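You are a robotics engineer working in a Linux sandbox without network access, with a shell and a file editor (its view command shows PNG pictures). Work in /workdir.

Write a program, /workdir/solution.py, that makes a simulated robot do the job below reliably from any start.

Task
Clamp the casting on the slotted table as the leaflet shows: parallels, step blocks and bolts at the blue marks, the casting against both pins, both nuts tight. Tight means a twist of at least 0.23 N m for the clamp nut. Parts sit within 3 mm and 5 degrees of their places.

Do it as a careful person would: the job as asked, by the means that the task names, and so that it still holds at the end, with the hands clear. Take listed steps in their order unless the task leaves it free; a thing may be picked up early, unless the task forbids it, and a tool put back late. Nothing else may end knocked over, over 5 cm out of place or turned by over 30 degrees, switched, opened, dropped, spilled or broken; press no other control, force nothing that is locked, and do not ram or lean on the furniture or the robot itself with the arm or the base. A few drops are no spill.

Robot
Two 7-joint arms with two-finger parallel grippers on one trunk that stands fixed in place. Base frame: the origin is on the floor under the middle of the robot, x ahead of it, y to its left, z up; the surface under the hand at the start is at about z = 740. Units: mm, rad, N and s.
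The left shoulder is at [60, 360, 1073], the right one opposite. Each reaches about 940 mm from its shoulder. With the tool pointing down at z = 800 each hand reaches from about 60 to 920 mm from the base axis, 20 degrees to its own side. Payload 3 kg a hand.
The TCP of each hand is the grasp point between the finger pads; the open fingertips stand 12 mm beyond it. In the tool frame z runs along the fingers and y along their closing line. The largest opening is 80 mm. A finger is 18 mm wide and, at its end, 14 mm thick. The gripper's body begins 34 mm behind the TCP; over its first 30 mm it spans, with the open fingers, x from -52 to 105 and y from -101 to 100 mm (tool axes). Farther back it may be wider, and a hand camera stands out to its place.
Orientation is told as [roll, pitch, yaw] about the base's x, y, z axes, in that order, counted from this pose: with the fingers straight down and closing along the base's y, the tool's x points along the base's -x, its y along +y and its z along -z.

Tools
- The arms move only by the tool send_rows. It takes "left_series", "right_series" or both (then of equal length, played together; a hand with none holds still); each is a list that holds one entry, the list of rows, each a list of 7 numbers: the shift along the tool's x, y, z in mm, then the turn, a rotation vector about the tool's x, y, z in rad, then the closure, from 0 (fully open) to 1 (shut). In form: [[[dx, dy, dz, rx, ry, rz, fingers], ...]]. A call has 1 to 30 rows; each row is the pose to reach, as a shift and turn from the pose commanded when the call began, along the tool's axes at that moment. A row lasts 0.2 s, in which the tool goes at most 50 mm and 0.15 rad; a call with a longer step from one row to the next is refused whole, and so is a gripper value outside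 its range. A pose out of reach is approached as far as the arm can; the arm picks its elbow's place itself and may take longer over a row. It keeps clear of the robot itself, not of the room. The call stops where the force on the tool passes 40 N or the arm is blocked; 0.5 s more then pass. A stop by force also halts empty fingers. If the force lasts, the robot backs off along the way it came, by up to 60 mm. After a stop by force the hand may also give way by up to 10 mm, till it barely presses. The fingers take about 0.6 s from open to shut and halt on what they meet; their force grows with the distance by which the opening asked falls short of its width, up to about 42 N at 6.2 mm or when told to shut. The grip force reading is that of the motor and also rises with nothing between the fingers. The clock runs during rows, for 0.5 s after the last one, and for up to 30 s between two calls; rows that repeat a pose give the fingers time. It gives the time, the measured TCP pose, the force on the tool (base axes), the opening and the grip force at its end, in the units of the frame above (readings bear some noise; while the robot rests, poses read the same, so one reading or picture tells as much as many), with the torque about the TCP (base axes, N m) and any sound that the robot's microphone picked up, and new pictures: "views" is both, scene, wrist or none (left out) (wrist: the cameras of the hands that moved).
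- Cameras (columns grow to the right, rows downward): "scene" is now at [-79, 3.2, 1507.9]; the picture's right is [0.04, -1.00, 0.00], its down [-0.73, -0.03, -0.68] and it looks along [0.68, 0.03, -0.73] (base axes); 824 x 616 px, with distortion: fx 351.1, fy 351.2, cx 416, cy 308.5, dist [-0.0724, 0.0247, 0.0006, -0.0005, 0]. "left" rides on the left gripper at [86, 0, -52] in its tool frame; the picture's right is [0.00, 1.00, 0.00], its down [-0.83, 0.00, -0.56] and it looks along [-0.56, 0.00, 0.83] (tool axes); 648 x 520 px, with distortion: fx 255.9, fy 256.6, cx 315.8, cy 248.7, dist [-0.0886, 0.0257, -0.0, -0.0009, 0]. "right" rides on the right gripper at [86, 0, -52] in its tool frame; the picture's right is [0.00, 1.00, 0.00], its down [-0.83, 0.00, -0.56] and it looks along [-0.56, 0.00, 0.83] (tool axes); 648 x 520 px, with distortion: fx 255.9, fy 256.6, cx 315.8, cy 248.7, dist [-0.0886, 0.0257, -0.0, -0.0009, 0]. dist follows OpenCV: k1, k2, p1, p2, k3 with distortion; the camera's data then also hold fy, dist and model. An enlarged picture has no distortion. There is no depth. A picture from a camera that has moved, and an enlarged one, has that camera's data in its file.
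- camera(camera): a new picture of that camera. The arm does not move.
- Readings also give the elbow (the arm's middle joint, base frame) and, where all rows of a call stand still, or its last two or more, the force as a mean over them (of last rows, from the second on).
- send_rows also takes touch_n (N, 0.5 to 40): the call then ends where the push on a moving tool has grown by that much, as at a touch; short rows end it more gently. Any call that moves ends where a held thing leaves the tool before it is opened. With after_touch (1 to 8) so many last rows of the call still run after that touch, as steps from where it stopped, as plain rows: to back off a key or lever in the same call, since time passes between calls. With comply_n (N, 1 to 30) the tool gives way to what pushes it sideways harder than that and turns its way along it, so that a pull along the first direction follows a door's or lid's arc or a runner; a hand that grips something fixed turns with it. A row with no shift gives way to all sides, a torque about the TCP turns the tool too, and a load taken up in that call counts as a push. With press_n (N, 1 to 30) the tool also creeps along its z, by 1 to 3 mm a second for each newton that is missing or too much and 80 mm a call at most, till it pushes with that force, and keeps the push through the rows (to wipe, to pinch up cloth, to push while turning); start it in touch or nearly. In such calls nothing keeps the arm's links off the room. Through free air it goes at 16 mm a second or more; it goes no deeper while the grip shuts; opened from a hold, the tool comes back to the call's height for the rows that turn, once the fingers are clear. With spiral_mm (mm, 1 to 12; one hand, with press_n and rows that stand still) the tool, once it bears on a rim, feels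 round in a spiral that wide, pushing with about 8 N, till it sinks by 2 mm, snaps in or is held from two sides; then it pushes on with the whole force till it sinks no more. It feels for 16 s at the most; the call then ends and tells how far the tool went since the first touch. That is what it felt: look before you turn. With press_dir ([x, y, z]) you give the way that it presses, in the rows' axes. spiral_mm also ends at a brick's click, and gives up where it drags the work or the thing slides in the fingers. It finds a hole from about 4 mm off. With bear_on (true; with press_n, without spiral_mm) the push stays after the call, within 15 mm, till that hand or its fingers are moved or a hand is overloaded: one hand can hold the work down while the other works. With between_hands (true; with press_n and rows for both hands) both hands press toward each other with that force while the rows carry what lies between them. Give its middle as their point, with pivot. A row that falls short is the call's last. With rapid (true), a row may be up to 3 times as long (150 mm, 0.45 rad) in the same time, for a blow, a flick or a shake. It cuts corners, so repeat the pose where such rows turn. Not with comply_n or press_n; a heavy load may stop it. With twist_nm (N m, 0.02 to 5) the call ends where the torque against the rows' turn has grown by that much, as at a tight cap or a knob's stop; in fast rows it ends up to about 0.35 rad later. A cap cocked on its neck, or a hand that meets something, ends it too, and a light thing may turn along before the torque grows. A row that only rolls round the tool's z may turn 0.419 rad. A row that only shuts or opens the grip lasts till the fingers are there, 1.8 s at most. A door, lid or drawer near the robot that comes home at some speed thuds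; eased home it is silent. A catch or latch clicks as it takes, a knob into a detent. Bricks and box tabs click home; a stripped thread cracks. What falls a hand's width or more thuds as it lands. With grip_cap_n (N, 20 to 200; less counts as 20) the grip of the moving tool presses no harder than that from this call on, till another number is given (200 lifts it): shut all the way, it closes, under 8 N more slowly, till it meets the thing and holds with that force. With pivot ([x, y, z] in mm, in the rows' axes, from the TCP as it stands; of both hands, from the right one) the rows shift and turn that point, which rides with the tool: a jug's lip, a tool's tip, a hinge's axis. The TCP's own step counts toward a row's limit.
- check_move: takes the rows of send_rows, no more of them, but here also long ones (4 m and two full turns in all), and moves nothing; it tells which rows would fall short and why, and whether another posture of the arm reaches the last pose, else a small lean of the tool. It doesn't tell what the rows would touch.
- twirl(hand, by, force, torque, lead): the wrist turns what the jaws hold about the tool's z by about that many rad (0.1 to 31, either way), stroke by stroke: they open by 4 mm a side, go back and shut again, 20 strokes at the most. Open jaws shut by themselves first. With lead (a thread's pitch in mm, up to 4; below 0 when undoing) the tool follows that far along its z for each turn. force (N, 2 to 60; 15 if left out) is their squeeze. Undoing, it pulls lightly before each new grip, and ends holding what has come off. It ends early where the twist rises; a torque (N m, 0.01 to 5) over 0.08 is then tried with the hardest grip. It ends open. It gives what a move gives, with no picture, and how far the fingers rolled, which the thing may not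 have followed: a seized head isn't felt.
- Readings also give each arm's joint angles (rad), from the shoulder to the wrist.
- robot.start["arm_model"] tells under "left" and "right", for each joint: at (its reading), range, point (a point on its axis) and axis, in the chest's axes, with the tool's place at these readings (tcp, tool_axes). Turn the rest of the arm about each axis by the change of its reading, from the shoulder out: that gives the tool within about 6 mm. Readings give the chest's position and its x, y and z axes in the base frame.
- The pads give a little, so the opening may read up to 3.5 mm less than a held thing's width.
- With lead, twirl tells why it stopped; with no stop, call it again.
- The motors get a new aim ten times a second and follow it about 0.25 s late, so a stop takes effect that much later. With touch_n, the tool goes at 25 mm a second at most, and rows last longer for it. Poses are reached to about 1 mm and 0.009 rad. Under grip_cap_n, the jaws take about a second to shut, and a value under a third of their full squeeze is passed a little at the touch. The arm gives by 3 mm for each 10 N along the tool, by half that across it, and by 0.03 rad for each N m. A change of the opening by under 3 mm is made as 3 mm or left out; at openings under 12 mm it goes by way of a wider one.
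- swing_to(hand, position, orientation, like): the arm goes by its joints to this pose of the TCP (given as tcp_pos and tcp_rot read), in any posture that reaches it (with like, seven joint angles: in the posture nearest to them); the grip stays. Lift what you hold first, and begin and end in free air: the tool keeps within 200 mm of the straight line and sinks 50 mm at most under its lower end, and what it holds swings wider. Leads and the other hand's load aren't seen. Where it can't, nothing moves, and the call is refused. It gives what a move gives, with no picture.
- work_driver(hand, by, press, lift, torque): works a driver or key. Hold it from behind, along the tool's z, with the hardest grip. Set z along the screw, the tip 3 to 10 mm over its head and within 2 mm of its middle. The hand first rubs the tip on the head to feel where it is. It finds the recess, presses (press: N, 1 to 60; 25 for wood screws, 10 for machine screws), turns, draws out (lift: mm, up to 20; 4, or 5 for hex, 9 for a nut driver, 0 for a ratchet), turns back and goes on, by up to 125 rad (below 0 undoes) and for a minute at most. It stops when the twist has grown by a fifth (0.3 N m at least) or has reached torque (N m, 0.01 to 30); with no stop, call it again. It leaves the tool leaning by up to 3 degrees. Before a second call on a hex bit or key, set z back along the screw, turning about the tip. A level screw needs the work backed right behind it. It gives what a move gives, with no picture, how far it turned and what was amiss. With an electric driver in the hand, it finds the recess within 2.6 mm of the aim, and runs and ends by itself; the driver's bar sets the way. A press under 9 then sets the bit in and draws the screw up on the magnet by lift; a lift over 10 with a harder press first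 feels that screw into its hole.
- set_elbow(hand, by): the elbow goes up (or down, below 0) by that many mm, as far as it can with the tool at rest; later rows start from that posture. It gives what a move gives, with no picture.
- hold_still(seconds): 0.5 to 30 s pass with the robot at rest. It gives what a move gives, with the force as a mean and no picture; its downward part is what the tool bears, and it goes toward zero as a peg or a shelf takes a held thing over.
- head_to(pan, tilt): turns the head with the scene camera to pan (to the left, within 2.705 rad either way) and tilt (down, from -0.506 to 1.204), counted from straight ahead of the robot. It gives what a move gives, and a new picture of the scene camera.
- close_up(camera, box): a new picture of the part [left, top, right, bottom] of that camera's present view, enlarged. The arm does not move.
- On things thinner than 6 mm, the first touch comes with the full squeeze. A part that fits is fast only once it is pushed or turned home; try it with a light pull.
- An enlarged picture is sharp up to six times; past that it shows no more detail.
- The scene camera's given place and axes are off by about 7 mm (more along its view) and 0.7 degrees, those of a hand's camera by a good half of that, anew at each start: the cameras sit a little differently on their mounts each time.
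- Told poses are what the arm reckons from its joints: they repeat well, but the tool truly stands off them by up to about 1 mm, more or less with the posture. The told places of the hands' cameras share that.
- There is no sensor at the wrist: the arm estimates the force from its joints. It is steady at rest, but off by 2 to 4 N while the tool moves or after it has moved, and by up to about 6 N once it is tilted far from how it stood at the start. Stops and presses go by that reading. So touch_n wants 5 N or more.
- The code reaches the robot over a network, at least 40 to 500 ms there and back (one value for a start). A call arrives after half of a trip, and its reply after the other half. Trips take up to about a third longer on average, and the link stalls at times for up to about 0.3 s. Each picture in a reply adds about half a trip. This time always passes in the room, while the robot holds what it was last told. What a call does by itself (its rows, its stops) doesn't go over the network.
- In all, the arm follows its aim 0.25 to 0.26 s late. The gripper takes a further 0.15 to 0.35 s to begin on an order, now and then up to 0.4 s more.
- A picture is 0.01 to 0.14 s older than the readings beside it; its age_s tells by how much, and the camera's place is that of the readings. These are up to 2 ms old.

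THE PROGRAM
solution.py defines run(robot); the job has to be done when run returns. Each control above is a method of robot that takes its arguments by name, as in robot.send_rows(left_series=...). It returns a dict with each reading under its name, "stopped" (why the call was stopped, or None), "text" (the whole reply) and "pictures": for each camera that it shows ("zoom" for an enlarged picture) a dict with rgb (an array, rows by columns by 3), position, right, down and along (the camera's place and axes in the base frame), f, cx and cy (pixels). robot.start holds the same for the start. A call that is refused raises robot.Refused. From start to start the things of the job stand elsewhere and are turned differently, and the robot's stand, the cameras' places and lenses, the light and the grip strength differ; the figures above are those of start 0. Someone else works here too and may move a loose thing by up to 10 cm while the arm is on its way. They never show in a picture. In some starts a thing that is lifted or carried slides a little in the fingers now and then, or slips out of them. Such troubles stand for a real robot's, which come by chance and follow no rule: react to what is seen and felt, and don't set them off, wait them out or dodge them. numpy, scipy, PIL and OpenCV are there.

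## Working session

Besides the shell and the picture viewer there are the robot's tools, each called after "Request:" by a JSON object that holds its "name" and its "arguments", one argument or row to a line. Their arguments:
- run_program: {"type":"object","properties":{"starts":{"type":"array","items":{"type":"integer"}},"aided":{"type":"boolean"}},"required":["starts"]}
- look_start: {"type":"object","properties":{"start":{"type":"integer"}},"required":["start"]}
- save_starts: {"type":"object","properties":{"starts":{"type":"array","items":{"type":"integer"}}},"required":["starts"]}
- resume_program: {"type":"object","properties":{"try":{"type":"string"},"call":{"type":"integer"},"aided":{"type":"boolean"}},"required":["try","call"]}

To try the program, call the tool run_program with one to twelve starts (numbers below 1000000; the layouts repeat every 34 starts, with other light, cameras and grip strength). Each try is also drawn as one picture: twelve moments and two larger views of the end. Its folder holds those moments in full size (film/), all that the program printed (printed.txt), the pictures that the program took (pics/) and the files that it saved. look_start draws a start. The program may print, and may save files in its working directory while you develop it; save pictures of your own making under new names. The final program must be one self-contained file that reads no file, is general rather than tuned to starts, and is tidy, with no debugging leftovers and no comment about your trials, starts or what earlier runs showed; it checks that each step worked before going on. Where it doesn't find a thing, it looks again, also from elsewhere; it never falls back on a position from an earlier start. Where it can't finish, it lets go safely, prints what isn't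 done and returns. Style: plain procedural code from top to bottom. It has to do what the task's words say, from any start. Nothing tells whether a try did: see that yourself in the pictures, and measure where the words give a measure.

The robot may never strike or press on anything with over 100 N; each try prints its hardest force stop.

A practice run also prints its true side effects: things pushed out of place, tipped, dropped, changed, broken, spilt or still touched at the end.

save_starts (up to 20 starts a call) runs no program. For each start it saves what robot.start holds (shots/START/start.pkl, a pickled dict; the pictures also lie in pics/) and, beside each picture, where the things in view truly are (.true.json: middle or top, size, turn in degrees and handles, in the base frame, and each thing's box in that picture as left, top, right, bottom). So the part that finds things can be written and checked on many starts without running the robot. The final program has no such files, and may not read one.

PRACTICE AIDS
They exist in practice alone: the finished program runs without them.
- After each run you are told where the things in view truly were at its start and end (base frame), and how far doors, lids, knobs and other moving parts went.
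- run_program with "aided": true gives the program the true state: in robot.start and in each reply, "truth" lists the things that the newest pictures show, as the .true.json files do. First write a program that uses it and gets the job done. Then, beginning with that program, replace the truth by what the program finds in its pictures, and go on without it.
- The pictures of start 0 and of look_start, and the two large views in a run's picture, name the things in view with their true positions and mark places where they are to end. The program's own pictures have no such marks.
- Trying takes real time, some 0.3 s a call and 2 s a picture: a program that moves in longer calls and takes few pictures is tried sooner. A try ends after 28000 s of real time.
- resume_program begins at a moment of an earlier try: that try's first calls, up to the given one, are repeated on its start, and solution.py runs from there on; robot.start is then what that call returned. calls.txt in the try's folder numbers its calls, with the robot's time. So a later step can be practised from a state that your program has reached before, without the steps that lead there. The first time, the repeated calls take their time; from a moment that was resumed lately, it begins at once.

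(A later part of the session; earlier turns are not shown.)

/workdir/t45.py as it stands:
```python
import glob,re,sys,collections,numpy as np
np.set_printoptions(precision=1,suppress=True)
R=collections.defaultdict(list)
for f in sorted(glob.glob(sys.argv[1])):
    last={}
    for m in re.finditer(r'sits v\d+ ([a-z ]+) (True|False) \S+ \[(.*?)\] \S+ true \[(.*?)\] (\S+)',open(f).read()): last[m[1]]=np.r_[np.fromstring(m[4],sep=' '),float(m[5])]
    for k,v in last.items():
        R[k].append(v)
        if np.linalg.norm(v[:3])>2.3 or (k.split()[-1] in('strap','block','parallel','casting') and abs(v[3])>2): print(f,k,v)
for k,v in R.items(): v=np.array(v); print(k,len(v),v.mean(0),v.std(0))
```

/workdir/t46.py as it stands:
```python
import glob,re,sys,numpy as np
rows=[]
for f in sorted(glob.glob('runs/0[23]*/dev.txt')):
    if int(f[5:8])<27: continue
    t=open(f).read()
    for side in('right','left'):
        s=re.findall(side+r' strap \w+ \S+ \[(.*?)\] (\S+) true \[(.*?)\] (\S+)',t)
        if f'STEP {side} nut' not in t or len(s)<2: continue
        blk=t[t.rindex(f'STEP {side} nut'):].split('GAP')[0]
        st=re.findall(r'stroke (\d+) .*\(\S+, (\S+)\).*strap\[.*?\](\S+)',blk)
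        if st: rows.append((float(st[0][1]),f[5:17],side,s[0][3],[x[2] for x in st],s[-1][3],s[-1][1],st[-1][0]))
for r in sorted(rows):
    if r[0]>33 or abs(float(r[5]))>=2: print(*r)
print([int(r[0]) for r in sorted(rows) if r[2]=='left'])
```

Request:
{"name": "run_program", "arguments": {
  "starts": [87,124,136,137,138,139,140,142,143,144],
  "aided": true
}}

```text
start 87: the program ran to its end; ended at 1543 s after 802 calls; force stops 0; side effects: none; picture: runs/035_start87/film.png
truly, at the start (base frame, mm): slotted table middle [644.0, 48.0, 756.0], turned -111.0 degrees; aluminium casting middle [672.0, 540.0, 764.0], turned -112.0 degrees; stop pin middle [531.0, 465.0, 775.0], turned 165.0 degrees; tee bolt middle [522.0, 378.0, 796.0], turned -73.0 degrees; steel parallel middle [809.0, -270.0, 749.0], turned 28.0 degrees; step block middle [786.0, 422.0, 761.0], turned 109.0 degrees; strap clamp middle [617.0, 427.0, 766.0], turned -73.0 degrees; clamp washer middle [627.0, 326.0, 762.0], turned -73.0 degrees; stop pin middle [514.0, -359.0, 763.0], turned -106.0 degrees; tee bolt middle [530.0, -240.0, 796.0], turned -90.0 degrees; steel parallel middle [712.0, -314.0, 761.0], turned 157.0 degrees; step block middle [671.0, -176.0, 773.0], turned -96.0 degrees; strap clamp middle [635.0, -260.0, 766.0], turned -90.0 degrees; clamp washer middle [615.0, -160.0, 762.0], turned -90.0 degrees; clamp nut middle [606.0, 269.0, 760.0], turned -136.0 degrees; clamp nut middle [525.0, -148.0, 760.0], turned 127.0 degrees
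truly, at the end (base frame, mm): slotted table middle [644.0, 48.0, 756.0], turned -111.0 degrees; aluminium casting middle [644.0, 47.0, 806.0], turned 69.0 degrees; stop pin middle [686.0, 64.0, 783.0], turned 119.0 degrees; tee bolt middle [664.0, 105.0, 798.0], turned -116.0 degrees; steel parallel middle [631.0, 53.0, 781.0], turned 69.0 degrees; step block middle [669.0, 144.0, 793.0], turned -112.0 degrees; strap clamp middle [668.0, 112.0, 820.0], turned 67.0 degrees; clamp washer middle [665.0, 105.0, 829.0], turned -89.0 degrees; stop pin middle [664.0, 8.0, 783.0], turned -66.0 degrees; tee bolt middle [623.0, -8.0, 798.0], turned -117.0 degrees; steel parallel middle [657.0, 43.0, 781.0], turned -112.0 degrees; step block middle [596.0, -40.0, 793.0], turned -112.0 degrees; strap clamp middle [619.0, -17.0, 820.0], turned -112.0 degrees; clamp washer middle [623.0, -8.0, 829.0], turned -34.0 degrees; clamp nut middle [664.0, 105.0, 840.0], turned -17.0 degrees; clamp nut middle [623.0, -8.0, 840.0], turned -108.0 degrees
The casting is clamped.

start 124: the program ran to its end; ended at 1711 s after 925 calls; force stops 0; side effects: none; picture: runs/035_start124/film.png
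truly, at the start (base frame, mm): slotted table middle [643.0, -70.0, 756.0], turned -88.0 degrees; aluminium casting middle [666.0, 297.0, 768.0], turned 130.0 degrees; stop pin middle [498.0, 357.0, 763.0], turned 166.0 degrees; tee bolt middle [479.0, 234.0, 796.0], turned -86.0 degrees; steel parallel middle [783.0, -447.0, 745.0], turned -68.0 degrees; step block middle [679.0, 183.0, 773.0], turned 52.0 degrees; strap clamp middle [583.0, 260.0, 766.0], turned -86.0 degrees; clamp washer middle [569.0, 159.0, 762.0], turned -86.0 degrees; stop pin middle [391.0, -422.0, 763.0], turned -132.0 degrees; tee bolt middle [520.0, -432.0, 796.0], turned -81.0 degrees; steel parallel middle [686.0, -426.0, 761.0], turned -81.0 degrees; step block middle [701.0, -252.0, 761.0], turned 100.0 degrees; strap clamp middle [627.0, -436.0, 766.0], turned -81.0 degrees; clamp washer middle [592.0, -340.0, 762.0], turned -81.0 degrees; clamp nut middle [521.0, 133.0, 760.0], turned 166.0 degrees; clamp nut middle [509.0, -212.0, 748.0], turned -106.0 degrees
truly, at the end (base frame, mm): slotted table middle [643.0, -70.0, 756.0], turned -88.0 degrees; aluminium casting middle [643.0, -70.0, 806.0], turned 92.0 degrees; stop pin middle [677.0, -99.0, 783.0], turned 159.0 degrees; tee bolt middle [641.0, -10.0, 798.0], turned -94.0 degrees; steel parallel middle [628.0, -70.0, 781.0], turned 92.0 degrees; step block middle [628.0, 30.0, 793.0], turned -88.0 degrees; strap clamp middle [640.0, -1.0, 820.0], turned 92.0 degrees; clamp washer middle [641.0, -10.0, 829.0], turned -96.0 degrees; stop pin middle [675.0, -39.0, 783.0], turned -111.0 degrees; tee bolt middle [645.0, -130.0, 798.0], turned -93.0 degrees; step block middle [635.0, -170.0, 793.0], turned -88.0 degrees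; strap clamp middle [646.0, -139.0, 820.0], turned -88.0 degrees; clamp washer middle [645.0, -130.0, 829.0], turned -70.0 degrees; clamp nut middle [641.0, -10.0, 840.0], turned -78.0 degrees; clamp nut middle [645.0, -130.0, 840.0], turned 29.0 degrees; clamp parts board middle [615.0, -392.0, 752.0], turned -81.0 degrees
Mishap: the nut is not where it was.
The casting is clamped.

start 136: the program ran to its end; ended at 1564 s after 794 calls; force stops 0; side effects: none; picture: runs/035_start136/film.png
truly, at the start (base frame, mm): slotted table middle [654.0, 73.0, 756.0], turned -76.0 degrees; aluminium casting middle [788.0, 478.0, 764.0], turned 18.0 degrees; stop pin middle [577.0, 510.0, 763.0], turned 59.0 degrees; tee bolt middle [557.0, 392.0, 796.0], turned -97.0 degrees; steel parallel middle [814.0, -295.0, 757.0], turned -169.0 degrees; step block middle [688.0, 278.0, 773.0], turned -176.0 degrees; strap clamp middle [663.0, 399.0, 766.0], turned -97.0 degrees; clamp washer middle [631.0, 302.0, 762.0], turned -97.0 degrees; stop pin middle [477.0, -298.0, 763.0], turned 46.0 degrees; tee bolt middle [551.0, -241.0, 796.0], turned -90.0 degrees; steel parallel middle [727.0, -278.0, 761.0], turned -146.0 degrees; step block middle [701.0, -167.0, 773.0], turned 148.0 degrees; strap clamp middle [656.0, -260.0, 766.0], turned -90.0 degrees; clamp washer middle [636.0, -160.0, 762.0], turned -90.0 degrees; clamp nut middle [497.0, 372.0, 754.0], turned 73.0 degrees; clamp nut middle [580.0, -97.0, 754.0], turned -51.0 degrees
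truly, at the end (base frame, mm): slotted table middle [654.0, 73.0, 756.0], turned -76.0 degrees; aluminium casting middle [655.0, 73.0, 806.0], turned -76.0 degrees; stop pin middle [680.0, 110.0, 783.0], turned 51.0 degrees; tee bolt middle [639.0, 131.0, 798.0], turned -172.0 degrees; steel parallel middle [668.0, 77.0, 781.0], turned -76.0 degrees; step block middle [619.0, 167.0, 793.0], turned -77.0 degrees; strap clamp middle [638.0, 140.0, 820.0], turned 104.0 degrees; clamp washer middle [640.0, 132.0, 829.0], turned -159.0 degrees; stop pin middle [694.0, 52.0, 783.0], turned 45.0 degrees; tee bolt middle [668.0, 15.0, 798.0], turned -81.0 degrees; steel parallel middle [642.0, 70.0, 781.0], turned -77.0 degrees; step block middle [666.0, -26.0, 793.0], turned -76.0 degrees; strap clamp middle [671.0, 6.0, 820.0], turned -74.0 degrees; clamp washer middle [668.0, 15.0, 829.0], turned -76.0 degrees; clamp nut middle [668.0, 15.0, 840.0], turned -121.0 degrees; clamp nut middle [639.0, 131.0, 840.0], turned 53.0 degrees
Mishap: the right bolt does not sit in its place.
The casting is clamped.

start 137: the program ran to its end; ended at 1390 s after 768 calls; force stops 0; side effects: none; picture: runs/035_start137/film.png
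truly, at the start (base frame, mm): slotted table middle [584.0, 100.0, 756.0], turned -80.0 degrees; aluminium casting middle [658.0, 426.0, 768.0], turned -71.0 degrees; stop pin middle [439.0, 401.0, 763.0], turned 95.0 degrees; tee bolt middle [486.0, 381.0, 796.0], turned -90.0 degrees; steel parallel middle [752.0, -289.0, 756.0], turned -49.0 degrees; step block middle [671.0, 289.0, 773.0], turned 47.0 degrees; strap clamp middle [591.0, 400.0, 766.0], turned -90.0 degrees; clamp washer middle [570.0, 300.0, 762.0], turned -90.0 degrees; stop pin middle [442.0, -364.0, 763.0], turned -61.0 degrees; tee bolt middle [494.0, -237.0, 796.0], turned -91.0 degrees; steel parallel middle [648.0, -251.0, 761.0], turned 59.0 degrees; step block middle [683.0, -163.0, 773.0], turned 73.0 degrees; strap clamp middle [598.0, -260.0, 766.0], turned -91.0 degrees; clamp washer middle [581.0, -160.0, 762.0], turned -91.0 degrees; clamp nut middle [394.0, 294.0, 748.0], turned -105.0 degrees; clamp nut middle [530.0, -194.0, 760.0], turned -42.0 degrees
truly, at the end (base frame, mm): slotted table middle [584.0, 100.0, 756.0], turned -80.0 degrees; aluminium casting middle [584.0, 100.0, 806.0], turned -79.0 degrees; stop pin middle [611.0, 135.0, 783.0], turned 87.0 degrees; tee bolt middle [573.0, 159.0, 798.0], turned -86.0 degrees; step block middle [554.0, 195.0, 793.0], turned -80.0 degrees; strap clamp middle [571.0, 167.0, 820.0], turned 100.0 degrees; clamp washer middle [573.0, 159.0, 829.0], turned -175.0 degrees; stop pin middle [622.0, 76.0, 783.0], turned -12.0 degrees; tee bolt middle [594.0, 41.0, 798.0], turned -85.0 degrees; steel parallel middle [571.0, 97.0, 781.0], turned 100.0 degrees; step block middle [589.0, -1.0, 793.0], turned -80.0 degrees; strap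 clamp middle [596.0, 32.0, 820.0], turned -79.0 degrees; clamp washer middle [594.0, 41.0, 829.0], turned -87.0 degrees; clamp nut middle [573.0, 159.0, 840.0], turned 9.0 degrees; clamp nut middle [594.0, 41.0, 840.0], turned 100.0 degrees; clamp parts board middle [586.0, 355.0, 752.0], turned -90.0 degrees
Mishap: the parallel is not where it was.
Mishap: the parallel slipped.
The casting is clamped.

start 138: the program ran to its end; ended at 1406 s after 737 calls; force stops 0; side effects: none; picture: runs/035_start138/film.png
truly, at the start (base frame, mm): slotted table middle [618.0, 1.0, 756.0], turned -101.0 degrees; aluminium casting middle [724.0, 365.0, 767.0], turned 27.0 degrees; stop pin middle [570.0, 411.0, 763.0], turned -20.0 degrees; tee bolt middle [478.0, 283.0, 796.0], turned -89.0 degrees; steel parallel middle [773.0, -408.0, 755.0], turned 143.0 degrees; step block middle [654.0, 216.0, 773.0], turned 43.0 degrees; strap clamp middle [582.0, 305.0, 766.0], turned -89.0 degrees; clamp washer middle [564.0, 204.0, 762.0], turned -89.0 degrees; stop pin middle [420.0, -397.0, 763.0], turned -112.0 degrees; tee bolt middle [505.0, -351.0, 796.0], turned -93.0 degrees; steel parallel middle [691.0, -387.0, 761.0], turned 57.0 degrees; step block middle [693.0, -300.0, 773.0], turned -179.0 degrees; strap clamp middle [609.0, -376.0, 766.0], turned -93.0 degrees; clamp washer middle [594.0, -275.0, 762.0], turned -93.0 degrees; clamp nut middle [455.0, 230.0, 760.0], turned 116.0 degrees; clamp nut middle [533.0, -199.0, 748.0], turned 123.0 degrees
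truly, at the end (base frame, mm): slotted table middle [618.0, 1.0, 756.0], turned -101.0 degrees; aluminium casting middle [618.0, 1.0, 806.0], turned -101.0 degrees; stop pin middle [656.0, 24.0, 783.0], turned -33.0 degrees; tee bolt middle [628.0, 60.0, 798.0], turned -107.0 degrees; step block middle [625.0, 100.0, 793.0], turned -101.0 degrees; strap clamp middle [631.0, 68.0, 820.0], turned 78.0 degrees; clamp washer middle [629.0, 60.0, 829.0], turned -108.0 degrees; stop pin middle [645.0, -35.0, 783.0], turned -78.0 degrees; tee bolt middle [608.0, -58.0, 798.0], turned -106.0 degrees; steel parallel middle [604.0, 3.0, 781.0], turned 80.0 degrees; step block middle [588.0, -94.0, 793.0], turned -101.0 degrees; strap clamp middle [606.0, -67.0, 820.0], turned -101.0 degrees; clamp washer middle [608.0, -59.0, 829.0], turned -46.0 degrees; clamp nut middle [628.0, 60.0, 840.0], turned -108.0 degrees; clamp nut middle [608.0, -58.0, 840.0], turned -153.0 degrees; clamp parts board middle [606.0, -331.0, 752.0], turned -93.0 degrees
Mishap: the right bolt does not sit in its place.
The casting is clamped.

start 139: the program ran to its end; ended at 1324 s after 716 calls; force stops 0; side effects: none; picture: runs/035_start139/film.png
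truly, at the start (base frame, mm): slotted table middle [615.0, 53.0, 756.0], turned -90.0 degrees; aluminium casting middle [742.0, 281.0, 764.0], turned 109.0 degrees; stop pin middle [504.0, 436.0, 763.0], turned -73.0 degrees; tee bolt middle [480.0, 330.0, 796.0], turned -90.0 degrees; steel parallel middle [690.0, -365.0, 761.0], turned 100.0 degrees; step block middle [635.0, 213.0, 773.0], turned 22.0 degrees; strap clamp middle [585.0, 350.0, 766.0], turned -90.0 degrees; clamp washer middle [565.0, 250.0, 762.0], turned -90.0 degrees; stop pin middle [551.0, -360.0, 775.0], turned -156.0 degrees; tee bolt middle [483.0, -329.0, 796.0], turned -82.0 degrees; steel parallel middle [644.0, -348.0, 761.0], turned 96.0 degrees; step block middle [687.0, -138.0, 761.0], turned -90.0 degrees; strap clamp middle [590.0, -335.0, 766.0], turned -82.0 degrees; clamp washer middle [557.0, -238.0, 762.0], turned -82.0 degrees; clamp nut middle [490.0, 260.0, 760.0], turned -90.0 degrees; clamp nut middle [441.0, -121.0, 748.0], turned 165.0 degrees
truly, at the end (base frame, mm): slotted table middle [615.0, 53.0, 756.0], turned -90.0 degrees; aluminium casting middle [615.0, 51.0, 806.0], turned 90.0 degrees; stop pin middle [648.0, 82.0, 783.0], turned -74.0 degrees; tee bolt middle [615.0, 112.0, 798.0], turned -96.0 degrees; step block middle [603.0, 153.0, 793.0], turned -90.0 degrees; strap clamp middle [615.0, 121.0, 820.0], turned 89.0 degrees; clamp washer middle [615.0, 112.0, 829.0], turned -106.0 degrees; stop pin middle [648.0, 22.0, 783.0], turned -157.0 degrees; tee bolt middle [615.0, -7.0, 798.0], turned -95.0 degrees; steel parallel middle [600.0, 53.0, 781.0], turned 90.0 degrees; step block middle [603.0, -47.0, 793.0], turned -90.0 degrees; strap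 clamp middle [614.0, -16.0, 820.0], turned -90.0 degrees; clamp washer middle [614.0, -7.0, 829.0], turned -27.0 degrees; clamp nut middle [615.0, 112.0, 840.0], turned 29.0 degrees; clamp nut middle [615.0, -7.0, 840.0], turned -59.0 degrees; clamp parts board middle [580.0, 305.0, 752.0], turned -90.0 degrees
The casting is clamped.

start 140: the program ran to its end; ended at 1370 s after 744 calls; force stops 0; side effects: none; picture: runs/035_start140/film.png
truly, at the start (base frame, mm): slotted table middle [629.0, 57.0, 756.0], turned -99.0 degrees; aluminium casting middle [710.0, 353.0, 768.0], turned -133.0 degrees; stop pin middle [448.0, 485.0, 763.0], turned 86.0 degrees; tee bolt middle [515.0, 343.0, 796.0], turned -83.0 degrees; steel parallel middle [732.0, -220.0, 745.0], turned -67.0 degrees; step block middle [706.0, 252.0, 773.0], turned 156.0 degrees; strap clamp middle [616.0, 376.0, 766.0], turned -83.0 degrees; clamp washer middle [609.0, 275.0, 762.0], turned -83.0 degrees; stop pin middle [492.0, -388.0, 763.0], turned -115.0 degrees; tee bolt middle [461.0, -220.0, 796.0], turned -91.0 degrees; steel parallel middle [625.0, -277.0, 761.0], turned 54.0 degrees; step block middle [699.0, -162.0, 773.0], turned 95.0 degrees; strap clamp middle [566.0, -242.0, 766.0], turned -91.0 degrees; clamp washer middle [548.0, -141.0, 762.0], turned -91.0 degrees; clamp nut middle [459.0, 306.0, 748.0], turned -150.0 degrees; clamp nut middle [475.0, -176.0, 760.0], turned 135.0 degrees
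truly, at the end (base frame, mm): slotted table middle [629.0, 57.0, 756.0], turned -99.0 degrees; aluminium casting middle [629.0, 57.0, 806.0], turned 82.0 degrees; stop pin middle [666.0, 82.0, 783.0], turned 68.0 degrees; tee bolt middle [638.0, 117.0, 798.0], turned -105.0 degrees; steel parallel middle [615.0, 60.0, 781.0], turned -99.0 degrees; step block middle [633.0, 156.0, 793.0], turned -99.0 degrees; strap clamp middle [639.0, 125.0, 820.0], turned 80.0 degrees; clamp washer middle [638.0, 117.0, 829.0], turned -99.0 degrees; stop pin middle [657.0, 23.0, 783.0], turned -76.0 degrees; tee bolt middle [619.0, -2.0, 798.0], turned -104.0 degrees; step block middle [603.0, -39.0, 793.0], turned -99.0 degrees; strap clamp middle [618.0, -12.0, 820.0], turned -99.0 degrees; clamp washer middle [620.0, -2.0, 829.0], turned -44.0 degrees; clamp nut middle [638.0, 117.0, 840.0], turned -48.0 degrees; clamp nut middle [619.0, -2.0, 840.0], turned -92.0 degrees; clamp parts board middle [617.0, 331.0, 752.0], turned -83.0 degrees
The casting is clamped.

start 142: the program ran to its end; ended at 1237 s after 712 calls; force stops 0; side effects: none; picture: runs/035_start142/film.png
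truly, at the start (base frame, mm): slotted table middle [709.0, 26.0, 756.0], turned -102.0 degrees; aluminium casting middle [873.0, 336.0, 756.0], turned -52.0 degrees; stop pin middle [573.0, 460.0, 747.0], turned 90.0 degrees; tee bolt middle [573.0, 351.0, 796.0], turned -91.0 degrees; steel parallel middle [792.0, -306.0, 761.0], turned 150.0 degrees; step block middle [747.0, 218.0, 773.0], turned 1.0 degrees; strap clamp middle [678.0, 370.0, 766.0], turned -91.0 degrees; clamp washer middle [657.0, 270.0, 762.0], turned -91.0 degrees; stop pin middle [629.0, -343.0, 775.0], turned 37.0 degrees; tee bolt middle [564.0, -304.0, 796.0], turned -90.0 degrees; steel parallel middle [719.0, -368.0, 761.0], turned -60.0 degrees; step block middle [741.0, -219.0, 773.0], turned 116.0 degrees; strap clamp middle [669.0, -324.0, 766.0], turned -90.0 degrees; clamp washer middle [649.0, -224.0, 762.0], turned -90.0 degrees; clamp nut middle [631.0, 325.0, 760.0], turned -133.0 degrees; clamp nut middle [553.0, -150.0, 748.0], turned -132.0 degrees
truly, at the end (base frame, mm): slotted table middle [709.0, 26.0, 756.0], turned -102.0 degrees; aluminium casting middle [710.0, 27.0, 806.0], turned -102.0 degrees; stop pin middle [748.0, 48.0, 783.0], turned -12.0 degrees; tee bolt middle [722.0, 85.0, 798.0], turned -108.0 degrees; steel parallel middle [695.0, 30.0, 781.0], turned -102.0 degrees; step block middle [719.0, 126.0, 793.0], turned -102.0 degrees; strap clamp middle [724.0, 94.0, 820.0], turned 77.0 degrees; clamp washer middle [722.0, 85.0, 829.0], turned -109.0 degrees; stop pin middle [735.0, -10.0, 783.0], turned 56.0 degrees; tee bolt middle [696.0, -32.0, 798.0], turned -108.0 degrees; step block middle [676.0, -68.0, 793.0], turned -103.0 degrees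; strap clamp middle [694.0, -42.0, 820.0], turned -103.0 degrees; clamp washer middle [697.0, -32.0, 829.0], turned -49.0 degrees; clamp nut middle [722.0, 85.0, 840.0], turned -12.0 degrees; clamp nut middle [696.0, -32.0, 840.0], turned -51.0 degrees; clamp parts board middle [672.0, 326.0, 752.0], turned -91.0 degrees
The casting is clamped.

start 143: the program ran to its end; ended at 1229 s after 709 calls; force stops 0; side effects: none; picture: runs/035_start143/film.png
truly, at the start (base frame, mm): slotted table middle [636.0, -88.0, 756.0], turned -71.0 degrees; aluminium casting middle [685.0, 348.0, 764.0], turned 124.0 degrees; stop pin middle [563.0, 379.0, 763.0], turned -81.0 degrees; tee bolt middle [524.0, 202.0, 796.0], turned -80.0 degrees; steel parallel middle [791.0, -416.0, 749.0], turned -81.0 degrees; step block middle [701.0, 140.0, 773.0], turned 172.0 degrees; strap clamp middle [624.0, 239.0, 766.0], turned -80.0 degrees; clamp washer middle [622.0, 138.0, 762.0], turned -80.0 degrees; stop pin middle [461.0, -411.0, 763.0], turned -94.0 degrees; tee bolt middle [509.0, -388.0, 796.0], turned -94.0 degrees; steel parallel middle [678.0, -449.0, 761.0], turned 76.0 degrees; step block middle [682.0, -314.0, 773.0], turned 117.0 degrees; strap clamp middle [612.0, -415.0, 766.0], turned -94.0 degrees; clamp washer middle [599.0, -314.0, 762.0], turned -94.0 degrees; clamp nut middle [570.0, 185.0, 760.0], turned 170.0 degrees; clamp nut middle [460.0, -310.0, 752.0], turned -92.0 degrees
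truly, at the end (base frame, mm): slotted table middle [636.0, -88.0, 756.0], turned -71.0 degrees; aluminium casting middle [637.0, -88.0, 806.0], turned 109.0 degrees; stop pin middle [658.0, -49.0, 783.0], turned -122.0 degrees; tee bolt middle [616.0, -32.0, 798.0], turned -76.0 degrees; steel parallel middle [622.0, -92.0, 781.0], turned -70.0 degrees; step block middle [592.0, 1.0, 793.0], turned -70.0 degrees; strap clamp middle [613.0, -23.0, 820.0], turned 109.0 degrees; clamp washer middle [616.0, -31.0, 829.0], turned -112.0 degrees; stop pin middle [678.0, -105.0, 783.0], turned -57.0 degrees; tee bolt middle [656.0, -145.0, 798.0], turned -76.0 degrees; steel parallel middle [649.0, -83.0, 781.0], turned 110.0 degrees; step block middle [658.0, -185.0, 793.0], turned -71.0 degrees; strap clamp middle [659.0, -154.0, 820.0], turned -70.0 degrees; clamp washer middle [655.0, -145.0, 829.0], turned -76.0 degrees; clamp nut middle [616.0, -32.0, 840.0], turned -73.0 degrees; clamp nut middle [656.0, -145.0, 840.0], turned 51.0 degrees
The casting is clamped.

start 144: the program ran to its end; ended at 1642 s after 894 calls; force stops 0; side effects: none; picture: runs/035_start144/film.png
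truly, at the start (base frame, mm): slotted table middle [759.0, -84.0, 756.0], turned -106.0 degrees; aluminium casting middle [901.0, 228.0, 767.0], turned -144.0 degrees; stop pin middle [569.0, 249.0, 763.0], turned -121.0 degrees; tee bolt middle [655.0, 217.0, 796.0], turned -85.0 degrees; steel parallel middle [879.0, -424.0, 749.0], turned 158.0 degrees; step block middle [901.0, 113.0, 773.0], turned 90.0 degrees; strap clamp middle [758.0, 247.0, 766.0], turned -85.0 degrees; clamp washer middle [747.0, 145.0, 762.0], turned -85.0 degrees; stop pin middle [676.0, -507.0, 763.0], turned 169.0 degrees; tee bolt middle [599.0, -381.0, 796.0], turned -89.0 degrees; steel parallel middle [799.0, -399.0, 761.0], turned -93.0 degrees; step block middle [743.0, -326.0, 773.0], turned -63.0 degrees; strap clamp middle [705.0, -400.0, 766.0], turned -89.0 degrees; clamp washer middle [683.0, -300.0, 762.0], turned -89.0 degrees; clamp nut middle [566.0, 127.0, 748.0], turned -146.0 degrees; clamp nut middle [622.0, -309.0, 760.0], turned -175.0 degrees
truly, at the end (base frame, mm): slotted table middle [759.0, -84.0, 756.0], turned -106.0 degrees; aluminium casting middle [760.0, -85.0, 806.0], turned -106.0 degrees; stop pin middle [800.0, -64.0, 783.0], turned -166.0 degrees; tee bolt middle [776.0, -26.0, 798.0], turned -112.0 degrees; steel parallel middle [773.0, -88.0, 781.0], turned -107.0 degrees; step block middle [776.0, 15.0, 793.0], turned -107.0 degrees; strap clamp middle [778.0, -19.0, 820.0], turned 75.0 degrees; clamp washer middle [777.0, -26.0, 829.0], turned -103.0 degrees; stop pin middle [783.0, -122.0, 783.0], turned -174.0 degrees; tee bolt middle [743.0, -141.0, 798.0], turned -112.0 degrees; steel parallel middle [746.0, -80.0, 781.0], turned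 -107.0 degrees; step block middle [720.0, -175.0, 793.0], turned -107.0 degrees; strap clamp middle [739.0, -150.0, 820.0], turned -108.0 degrees; clamp washer middle [743.0, -141.0, 829.0], turned -61.0 degrees; clamp nut middle [776.0, -26.0, 840.0], turned -27.0 degrees; clamp nut middle [743.0, -141.0, 840.0], turned -24.0 degrees
Mishap: the parallel is not where it was.
Mishap: the casting slipped.
Mishap: the strap slipped.
The casting is clamped.
```

```bash
cd /workdir; ls; cat build.sh; python3 t46.py 2>&1 | tail -30; grep -h BACK runs/035_start*/dev.txt; python3 t45.py 'runs/035*/dev.txt' | tail -30
```

```text
back
bak
body.py
body_survey.py
build.sh
cal0.pkl
cal0.py
cal1.py
dev.py
devutil.py
e1.py
e2.py
e3.py
e4.py
ed.py
l.txt
lg.sh
lib0.py
lm.py
m.png
m2.png
m3.png
mc.py
mc2.py
meas.py
meas2.py
mont.py
o1.txt
o2.txt
off.py
pics
pm.py
replay.py
runs
shots
show.py
solution.py
src
src_bak25
src_bak27
src_bak29
src_bak31
src_bak32
src_bak34
start0
summ.py
t1.py
t10.py
t11.py
t12.py
t13.py
t14.py
t15.py
t15a.out
t15b.out
t16.py
t17.py
t18.py
t19.py
t2.py
t20.pkl
t20.py
t21.py
t22.py
t23.py
t24.py
t25.py
t26.py
t27.py
t28.pkl
t28.py
t29.py
t3.py
t30.py
t31.py
t32.py
t33.py
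t34.py
t35.py
t35_src.pkl
t35_src_bak29.pkl
t35a.out
t35b.out
t36.py
t37.py
t38.py
t39.py
t4.py
t40.py
t41.py
t42.py
t43.py
t44.py
t45.py
t46.py
t5.py
t6.py
t7.py
t8.out
t8.py
t9.py
#!/bin/bash
cd /workdir; cat src/*.py > solution.py; [ "$1" = final ] || cat dev.py >> solution.py; python3 -c "import solution"
36.3 034_start121 left -1 ['-1', '-1', '-1', '-1', '-2'] -2 1.2 15
36.8 031_start76/ left -1 ['-1', '-1', '-1', '-1', '-1'] -1 1.1 15
37.1 027_start74/ left 0 ['-1', '-1', '-1', '-1', '-1'] -1 0.6 15
37.2 027_start74/ right 0 ['1', '-0', '-0', '-0', '-0'] 0 0.8 14
37.4 031_start82/ right 0 ['0', '0', '0', '-1', '-1'] 0 0.2 14
37.7 033_start114 left 1 ['-0', '-0', '-0', '-0', '-0'] 0 0.8 15
37.9 031_start82/ left 0 ['0', '0', '0', '-1', '-1'] -1 0.7 15
38.3 033_start114 right 0 ['-1', '-1', '-1', '-1', '-1'] -1 1.1 15
38.8 034_start115 right 0 ['0', '0', '0', '0', '0'] 0 0.8 14
39.2 034_start115 left 0 ['-1', '-1', '-1', '-1', '-1'] -1 0.6 15
40.1 027_start71/ right 0 ['0', '0', '0', '0', '0'] 0 0.1 15
40.4 031_start80/ right 1 ['1', '1', '1', '1', '1'] 1 0.7 14
40.5 027_start71/ left 0 ['-1', '-1', '-1', '-1', '-1'] -1 0.7 15
40.6 031_start80/ left 0 ['-0', '-0', '-0', '-1', '-1'] -1 1.1 15
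41.0 033_start109 left 0 ['-0', '-0', '-1', '-1', '-1'] -1 0.8 15
41.0 033_start111 right 1 ['1', '1', '1', '0', '0'] 1 0.9 14
41.1 033_start109 right 1 ['1', '1', '1', '1', '1'] 1 1.1 15
41.8 033_start119 left 0 ['1', '1', '1', '-0', '-0'] 0 0.5 15
42.1 034_start124 right 0 ['0', '0', '0', '-1', '-1'] -1 0.3 15
42.4 034_start124 left 0 ['0', '0', '0', '0', '0'] 0 0.4 15
42.5 033_start119 right 0 ['-0', '-1', '-1', '-1', '-1'] -1 0.9 15
43.0 032_start87/ left 0 ['-2', '-2', '-3', '-3', '-4'] -5 4.5 16
43.2 032_start87/ right 0 ['1', '1', '1', '1', '1'] 0 0.0 15
43.3 032_start108 right 0 ['1', '0', '0', '-1', '-1'] -1 0.1 15
43.5 032_start108 left -1 ['-1', '-1', '-1', '-1', '-1'] -1 0.6 14
43.7 029_start88/ left 0 ['0', '0', '0', '0', '0'] 0 0.1 23
44.0 029_start88/ right 0 ['0', '0', '0', '-1', '-1'] 0 0.1 14
45.0 031_start83/ left 0 ['-1', '-1', '-1', '-1', '-1'] -1 0.6 14
45.0 031_start83/ right -1 ['0', '0', '0', '0', '-1'] 0 0.2 15
[21, 22, 22, 22, 22, 22, 23, 23, 24, 24, 25, 25, 25, 26, 26, 26, 26, 27, 27, 27, 28, 28, 28, 29, 29, 29, 29, 30, 30, 30, 31, 32, 32, 32, 33, 33, 33, 33, 34, 34, 35, 36, 36, 36, 37, 37, 37, 39, 40, 40, 41, 41, 42, 43, 43, 43, 45]
[677 1492s] BACK open 0.2 0.22 [('bolt', -94.0), ('strap', -88.0), ('washer', -70.0), ('nut', 33.0)]
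[679 1495s] BACK shut 0.3 0.21 [('bolt', -94.0), ('strap', -88.0), ('washer', -69.0), ('nut', 33.0)]
[681 1499s] BACK -2 -1.6 -0.11 [('bolt', -94.0), ('strap', -88.0), ('washer', -69.0), ('nut', 35.0)]
[683 1502s] BACK -4 -3.7 -0.05 [('bolt', -94.0), ('strap', -88.0), ('washer', -69.0), ('nut', 37.0)]
[685 1505s] BACK -6 -6.2 -0.07 [('bolt', -93.0), ('strap', -88.0), ('washer', -69.0), ('nut', 39.0)]
[687 1509s] BACK -8 -7.9 -0.1 [('bolt', -93.0), ('strap', -87.0), ('washer', -69.0), ('nut', 41.0)]
[689 1512s] BACK -10 -10.3 -0.05 [('bolt', -93.0), ('strap', -87.0), ('washer', -68.0), ('nut', 43.0)]
[691 1515s] BACK -14 -14.1 -0.01 [('bolt', -93.0), ('strap', -87.0), ('washer', -68.0), ('nut', 47.0)]
[693 1518s] BACK -20 -20.0 0.06 [('bolt', -93.0), ('strap', -87.0), ('washer', -68.0), ('nut', 53.0)]
[695 1522s] BACK -14 -14.8 0.47 [('bolt', -93.0), ('strap', -87.0), ('washer', -68.0), ('nut', 51.0)]
[697 1525s] BACK -10 -10.2 0.41 [('bolt', -93.0), ('strap', -87.0), ('washer', -68.0), ('nut', 47.0)]
[699 1529s] BACK -6 -5.9 0.46 [('bolt', -93.0), ('strap', -87.0), ('washer', -69.0), ('nut', 43.0)]
[701 1532s] BACK -2 -2.3 0.52 [('bolt', -94.0), ('strap', -88.0), ('washer', -69.0), ('nut', 40.0)]
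[703 1536s] BACK 2 2.1 0.73 [('bolt', -94.0), ('strap', -88.0), ('washer', -69.0), ('nut', 36.0)]
[705 1539s] BACK 6 5.8 0.64 [('bolt', -94.0), ('strap', -88.0), ('washer', -69.0), ('nut', 33.0)]
[707 1543s] BACK 12 11.8 0.53 [('bolt', -94.0), ('strap', -88.0), ('washer', -70.0), ('nut', 29.0)]
[709 1546s] BACK 20 20.4 0.62 [('bolt', -94.0), ('strap', -88.0), ('washer', -70.0), ('nut', 29.0)]
[711 1551s] BACK 40 40.2 0.53 [('bolt', -94.0), ('strap', -88.0), ('washer', -70.0), ('nut', 28.0)]
[713 1553s] BACK open 40.9 0.2 [('bolt', -94.0), ('strap', -88.0), ('washer', -70.0), ('nut', 28.0)]
[879 1923s] BACK open 0.4 -0.05 [('bolt', -94.0), ('strap', 92.0), ('washer', -95.0), ('nut', -74.0)]
[881 1927s] BACK shut 0.3 -0.05 [('bolt', -94.0), ('strap', 92.0), ('washer', -95.0), ('nut', -74.0)]
[883 1932s] BACK -2 -1.8 -0.28 [('bolt', -94.0), ('strap', 92.0), ('washer', -95.0), ('nut', -74.0)]
[885 1938s] BACK -4 -3.7 -0.4 [('bolt', -94.0), ('strap', 92.0), ('washer', -95.0), ('nut', -74.0)]
[887 1943s] BACK -6 -6.1 -0.41 [('bolt', -94.0), ('strap', 92.0), ('washer', -94.0), ('nut', -73.0)]
[889 1949s] BACK -8 -7.8 -0.39 [('bolt', -94.0), ('strap', 92.0), ('washer', -94.0), ('nut', -71.0)]
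[891 1953s] BACK -10 -10.1 -0.18 [('bolt', -94.0), ('strap', 92.0), ('washer', -94.0), ('nut', -69.0)]
[893 1958s] BACK -14 -14.5 -0.16 [('bolt', -93.0), ('strap', 93.0), ('washer', -94.0), ('nut', -65.0)]
[895 1963s] BACK -20 -19.8 -0.3 [('bolt', -93.0), ('strap', 93.0), ('washer', -94.0), ('nut', -60.0)]
[897 1969s] BACK -14 -15.1 0.23 [('bolt', -93.0), ('strap', 93.0), ('washer', -94.0), ('nut', -62.0)]
[899 1973s] BACK -10 -10.3 0.39 [('bolt', -94.0), ('strap', 92.0), ('washer', -94.0), ('nut', -66.0)]
[901 1977s] BACK -6 -6.1 0.44 [('bolt', -94.0), ('strap', 92.0), ('washer', -94.0), ('nut', -70.0)]
[903 1982s] BACK -2 -1.9 0.31 [('bolt', -94.0), ('strap', 92.0), ('washer', -95.0), ('nut', -73.0)]
[905 1986s] BACK 2 1.9 0.37 [('bolt', -94.0), ('strap', 92.0), ('washer', -95.0), ('nut', -74.0)]
[907 1990s] BACK 6 6.1 0.31 [('bolt', -94.0), ('strap', 92.0), ('washer', -95.0), ('nut', -74.0)]
[909 1993s] BACK 12 12.1 0.25 [('bolt', -94.0), ('strap', 92.0), ('washer', -95.0), ('nut', -74.0)]
[911 1997s] BACK 20 20.4 0.16 [('bolt', -94.0), ('strap', 92.0), ('washer', -95.0), ('nut', -74.0)]
[913 2001s] BACK 40 39.5 0.51 [('bolt', -94.0), ('strap', 92.0), ('washer', -96.0), ('nut', -78.0)]
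[915 2006s] BACK open 39.7 0.08 [('bolt', -94.0), ('strap', 92.0), ('washer', -96.0), ('nut', -78.0)]
[579 1316s] BACK open -0.1 0.23 [('bolt', -117.0), ('strap', -112.0), ('washer', -34.0), ('nut', -98.0)]
[581 1319s] BACK shut -0.1 0.27 [('bolt', -117.0), ('strap', -112.0), ('washer', -34.0), ('nut', -98.0)]
[583 1324s] BACK -2 -1.8 0.14 [('bolt', -117.0), ('strap', -112.0), ('washer', -34.0), ('nut', -98.0)]
[585 1329s] BACK -4 -3.7 -0.12 [('bolt', -117.0), ('strap', -112.0), ('washer', -34.0), ('nut', -98.0)]
[587 1333s] BACK -6 -5.9 -0.41 [('bolt', -117.0), ('strap', -112.0), ('washer', -33.0), ('nut', -97.0)]
[589 1339s] BACK -8 -7.8 -0.42 [('bolt', -117.0), ('strap', -112.0), ('washer', -33.0), ('nut', -96.0)]
[591 1344s] BACK -10 -10.3 -0.28 [('bolt', -117.0), ('strap', -112.0), ('washer', -33.0), ('nut', -94.0)]
[593 1350s] BACK -14 -14.2 -0.16 [('bolt', -117.0), ('strap', -112.0), ('washer', -33.0), ('nut', -90.0)]
[595 1355s] BACK -20 -20.0 -0.09 [('bolt', -117.0), ('strap', -112.0), ('washer', -32.0), ('nut', -84.0)]
[597 1360s] BACK -14 -14.8 0.42 [('bolt', -117.0), ('strap', -112.0), ('washer', -32.0), ('nut', -88.0)]
[599 1365s] BACK -10 -10.3 0.41 [('bolt', -117.0), ('strap', -112.0), ('washer', -33.0), ('nut', -92.0)]
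[601 1370s] BACK -6 -5.7 0.45 [('bolt', -117.0), ('strap', -112.0), ('washer', -33.0), ('nut', -96.0)]
[603 1375s] BACK -2 -2.4 0.55 [('bolt', -117.0), ('strap', -112.0), ('washer', -33.0), ('nut', -99.0)]
[605 1380s] BACK 2 2.0 0.41 [('bolt', -117.0), ('strap', -112.0), ('washer', -34.0), ('nut', -102.0)]
[607 1385s] BACK 6 5.6 0.39 [('bolt', -117.0), ('strap', -112.0), ('washer', -34.0), ('nut', -105.0)]
[609 1391s] BACK 12 12.4 0.4 [('bolt', -117.0), ('strap', -112.0), ('washer', -34.0), ('nut', -106.0)]
[611 1397s] BACK 20 20.2 0.29 [('bolt', -117.0), ('strap', -113.0), ('washer', -34.0), ('nut', -106.0)]
[613 1405s] BACK 40 39.6 0.59 [('bolt', -118.0), ('strap', -113.0), ('washer', -35.0), ('nut', -109.0)]
[615 1411s] BACK open 40.0 0.01 [('bolt', -118.0), ('strap', -113.0), ('washer', -35.0), ('nut', -109.0)]
[756 1769s] BACK open -0.5 -0.11 [('bolt', -117.0), ('strap', 67.0), ('washer', -88.0), ('nut', -18.0)]
[758 1773s] BACK shut -0.3 -0.21 [('bolt', -117.0), ('strap', 67.0), ('washer', -88.0), ('nut', -18.0)]
[760 1777s] BACK -2 -1.3 -0.23 [('bolt', -117.0), ('strap', 67.0), ('washer', -88.0), ('nut', -17.0)]
[762 1782s] BACK -4 -3.9 -0.3 [('bolt', -117.0), ('strap', 67.0), ('washer', -88.0), ('nut', -14.0)]
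[764 1786s] BACK -6 -6.1 -0.3 [('bolt', -117.0), ('strap', 67.0), ('washer', -88.0), ('nut', -12.0)]
[766 1790s] BACK -8 -7.8 -0.36 [('bolt', -117.0), ('strap', 67.0), ('washer', -88.0), ('nut', -11.0)]
[768 1795s] BACK -10 -10.1 -0.31 [('bolt', -117.0), ('strap', 67.0), ('washer', -88.0), ('nut', -9.0)]
[770 1800s] BACK -14 -13.8 -0.17 [('bolt', -116.0), ('strap', 67.0), ('washer', -87.0), ('nut', -5.0)]
[772 1805s] BACK -20 -20.2 -0.25 [('bolt', -116.0), ('strap', 67.0), ('washer', -87.0), ('nut', 1.0)]
[774 1810s] BACK -14 -14.7 -0.04 [('bolt', -116.0), ('strap', 67.0), ('washer', -87.0), ('nut', 1.0)]
[776 1815s] BACK -10 -10.0 0.07 [('bolt', -116.0), ('strap', 67.0), ('washer', -87.0), ('nut', 1.0)]
[778 1821s] BACK -6 -6.1 0.21 [('bolt', -116.0), ('strap', 67.0), ('washer', -87.0), ('nut', -2.0)]
[780 1825s] BACK -2 -2.1 0.33 [('bolt', -116.0), ('strap', 67.0), ('washer', -87.0), ('nut', -4.0)]
[782 1830s] BACK 2 1.9 0.28 [('bolt', -116.0), ('strap', 67.0), ('washer', -88.0), ('nut', -8.0)]
[784 1834s] BACK 6 6.0 0.21 [('bolt', -116.0), ('strap', 67.0), ('washer', -88.0), ('nut', -11.0)]
[786 1839s] BACK 12 12.2 0.18 [('bolt', -116.0), ('strap', 67.0), ('washer', -88.0), ('nut', -13.0)]
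[788 1843s] BACK 20 20.2 0.06 [('bolt', -116.0), ('strap', 67.0), ('washer', -88.0), ('nut', -14.0)]
[790 1850s] BACK 40 39.8 0.2 [('bolt', -116.0), ('strap', 67.0), ('washer', -89.0), ('nut', -17.0)]
[792 1858s] BACK open 40.0 -0.07 [('bolt', -116.0), ('strap', 67.0), ('washer', -89.0), ('nut', -17.0)]
runs/035_start136/dev.txt right washer [ 2.5 -0.4 -0.5  0. ]
back parallel 10 [ 0.1  0.3  0.  -0.1] [0.5 0.7 0.  0.5]
front parallel 10 [ 0.4  0.3  0.  -0.2] [0.7 0.5 0.  0.4]
right pin 10 [ 0.2 -0.   0.   2. ] [ 0.3  0.5  0.  23.8]
left pin 10 [ 0.1 -0.   0.   1.9] [ 0.4  0.4  0.  25.1]
casting 10 [ 0.4 -0.3 -0.6  0.2] [0.5 0.8 0.  0.4]
left bolt 10 [0.2 0.1 0.5 0.1] [0.5 0.5 0.  0.8]
right bolt 10 [ 0.   0.1  0.5 -0.5] [1.  0.2 0.  0.8]
right step block 10 [ 0.  -0.2  0.  -0.3] [0.8 0.6 0.  0.5]
left step block 10 [ 0.3  0.3  0.  -0.2] [0.7 0.8 0.  0.6]
left strap 10 [-0.2 -0.4 -0.5 -0.5] [0.6 0.5 0.  0.8]
right strap 10 [-0.  -0.3 -0.5  0. ] [0.7 0.4 0.  1.1]
right washer 10 [  0.2   0.2  -0.5 -17.3] [ 1.1  0.5  0.  17.6]
left washer 10 [-0.  -0.2 -0.5  3.6] [ 0.5  0.8  0.  16.3]
right nut 10 [0.  0.2 0.  4.6] [ 0.6  0.3  0.  27.6]
left nut 10 [-0.5  0.   0.   2.2] [ 0.7  0.5  0.  20.3]
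```

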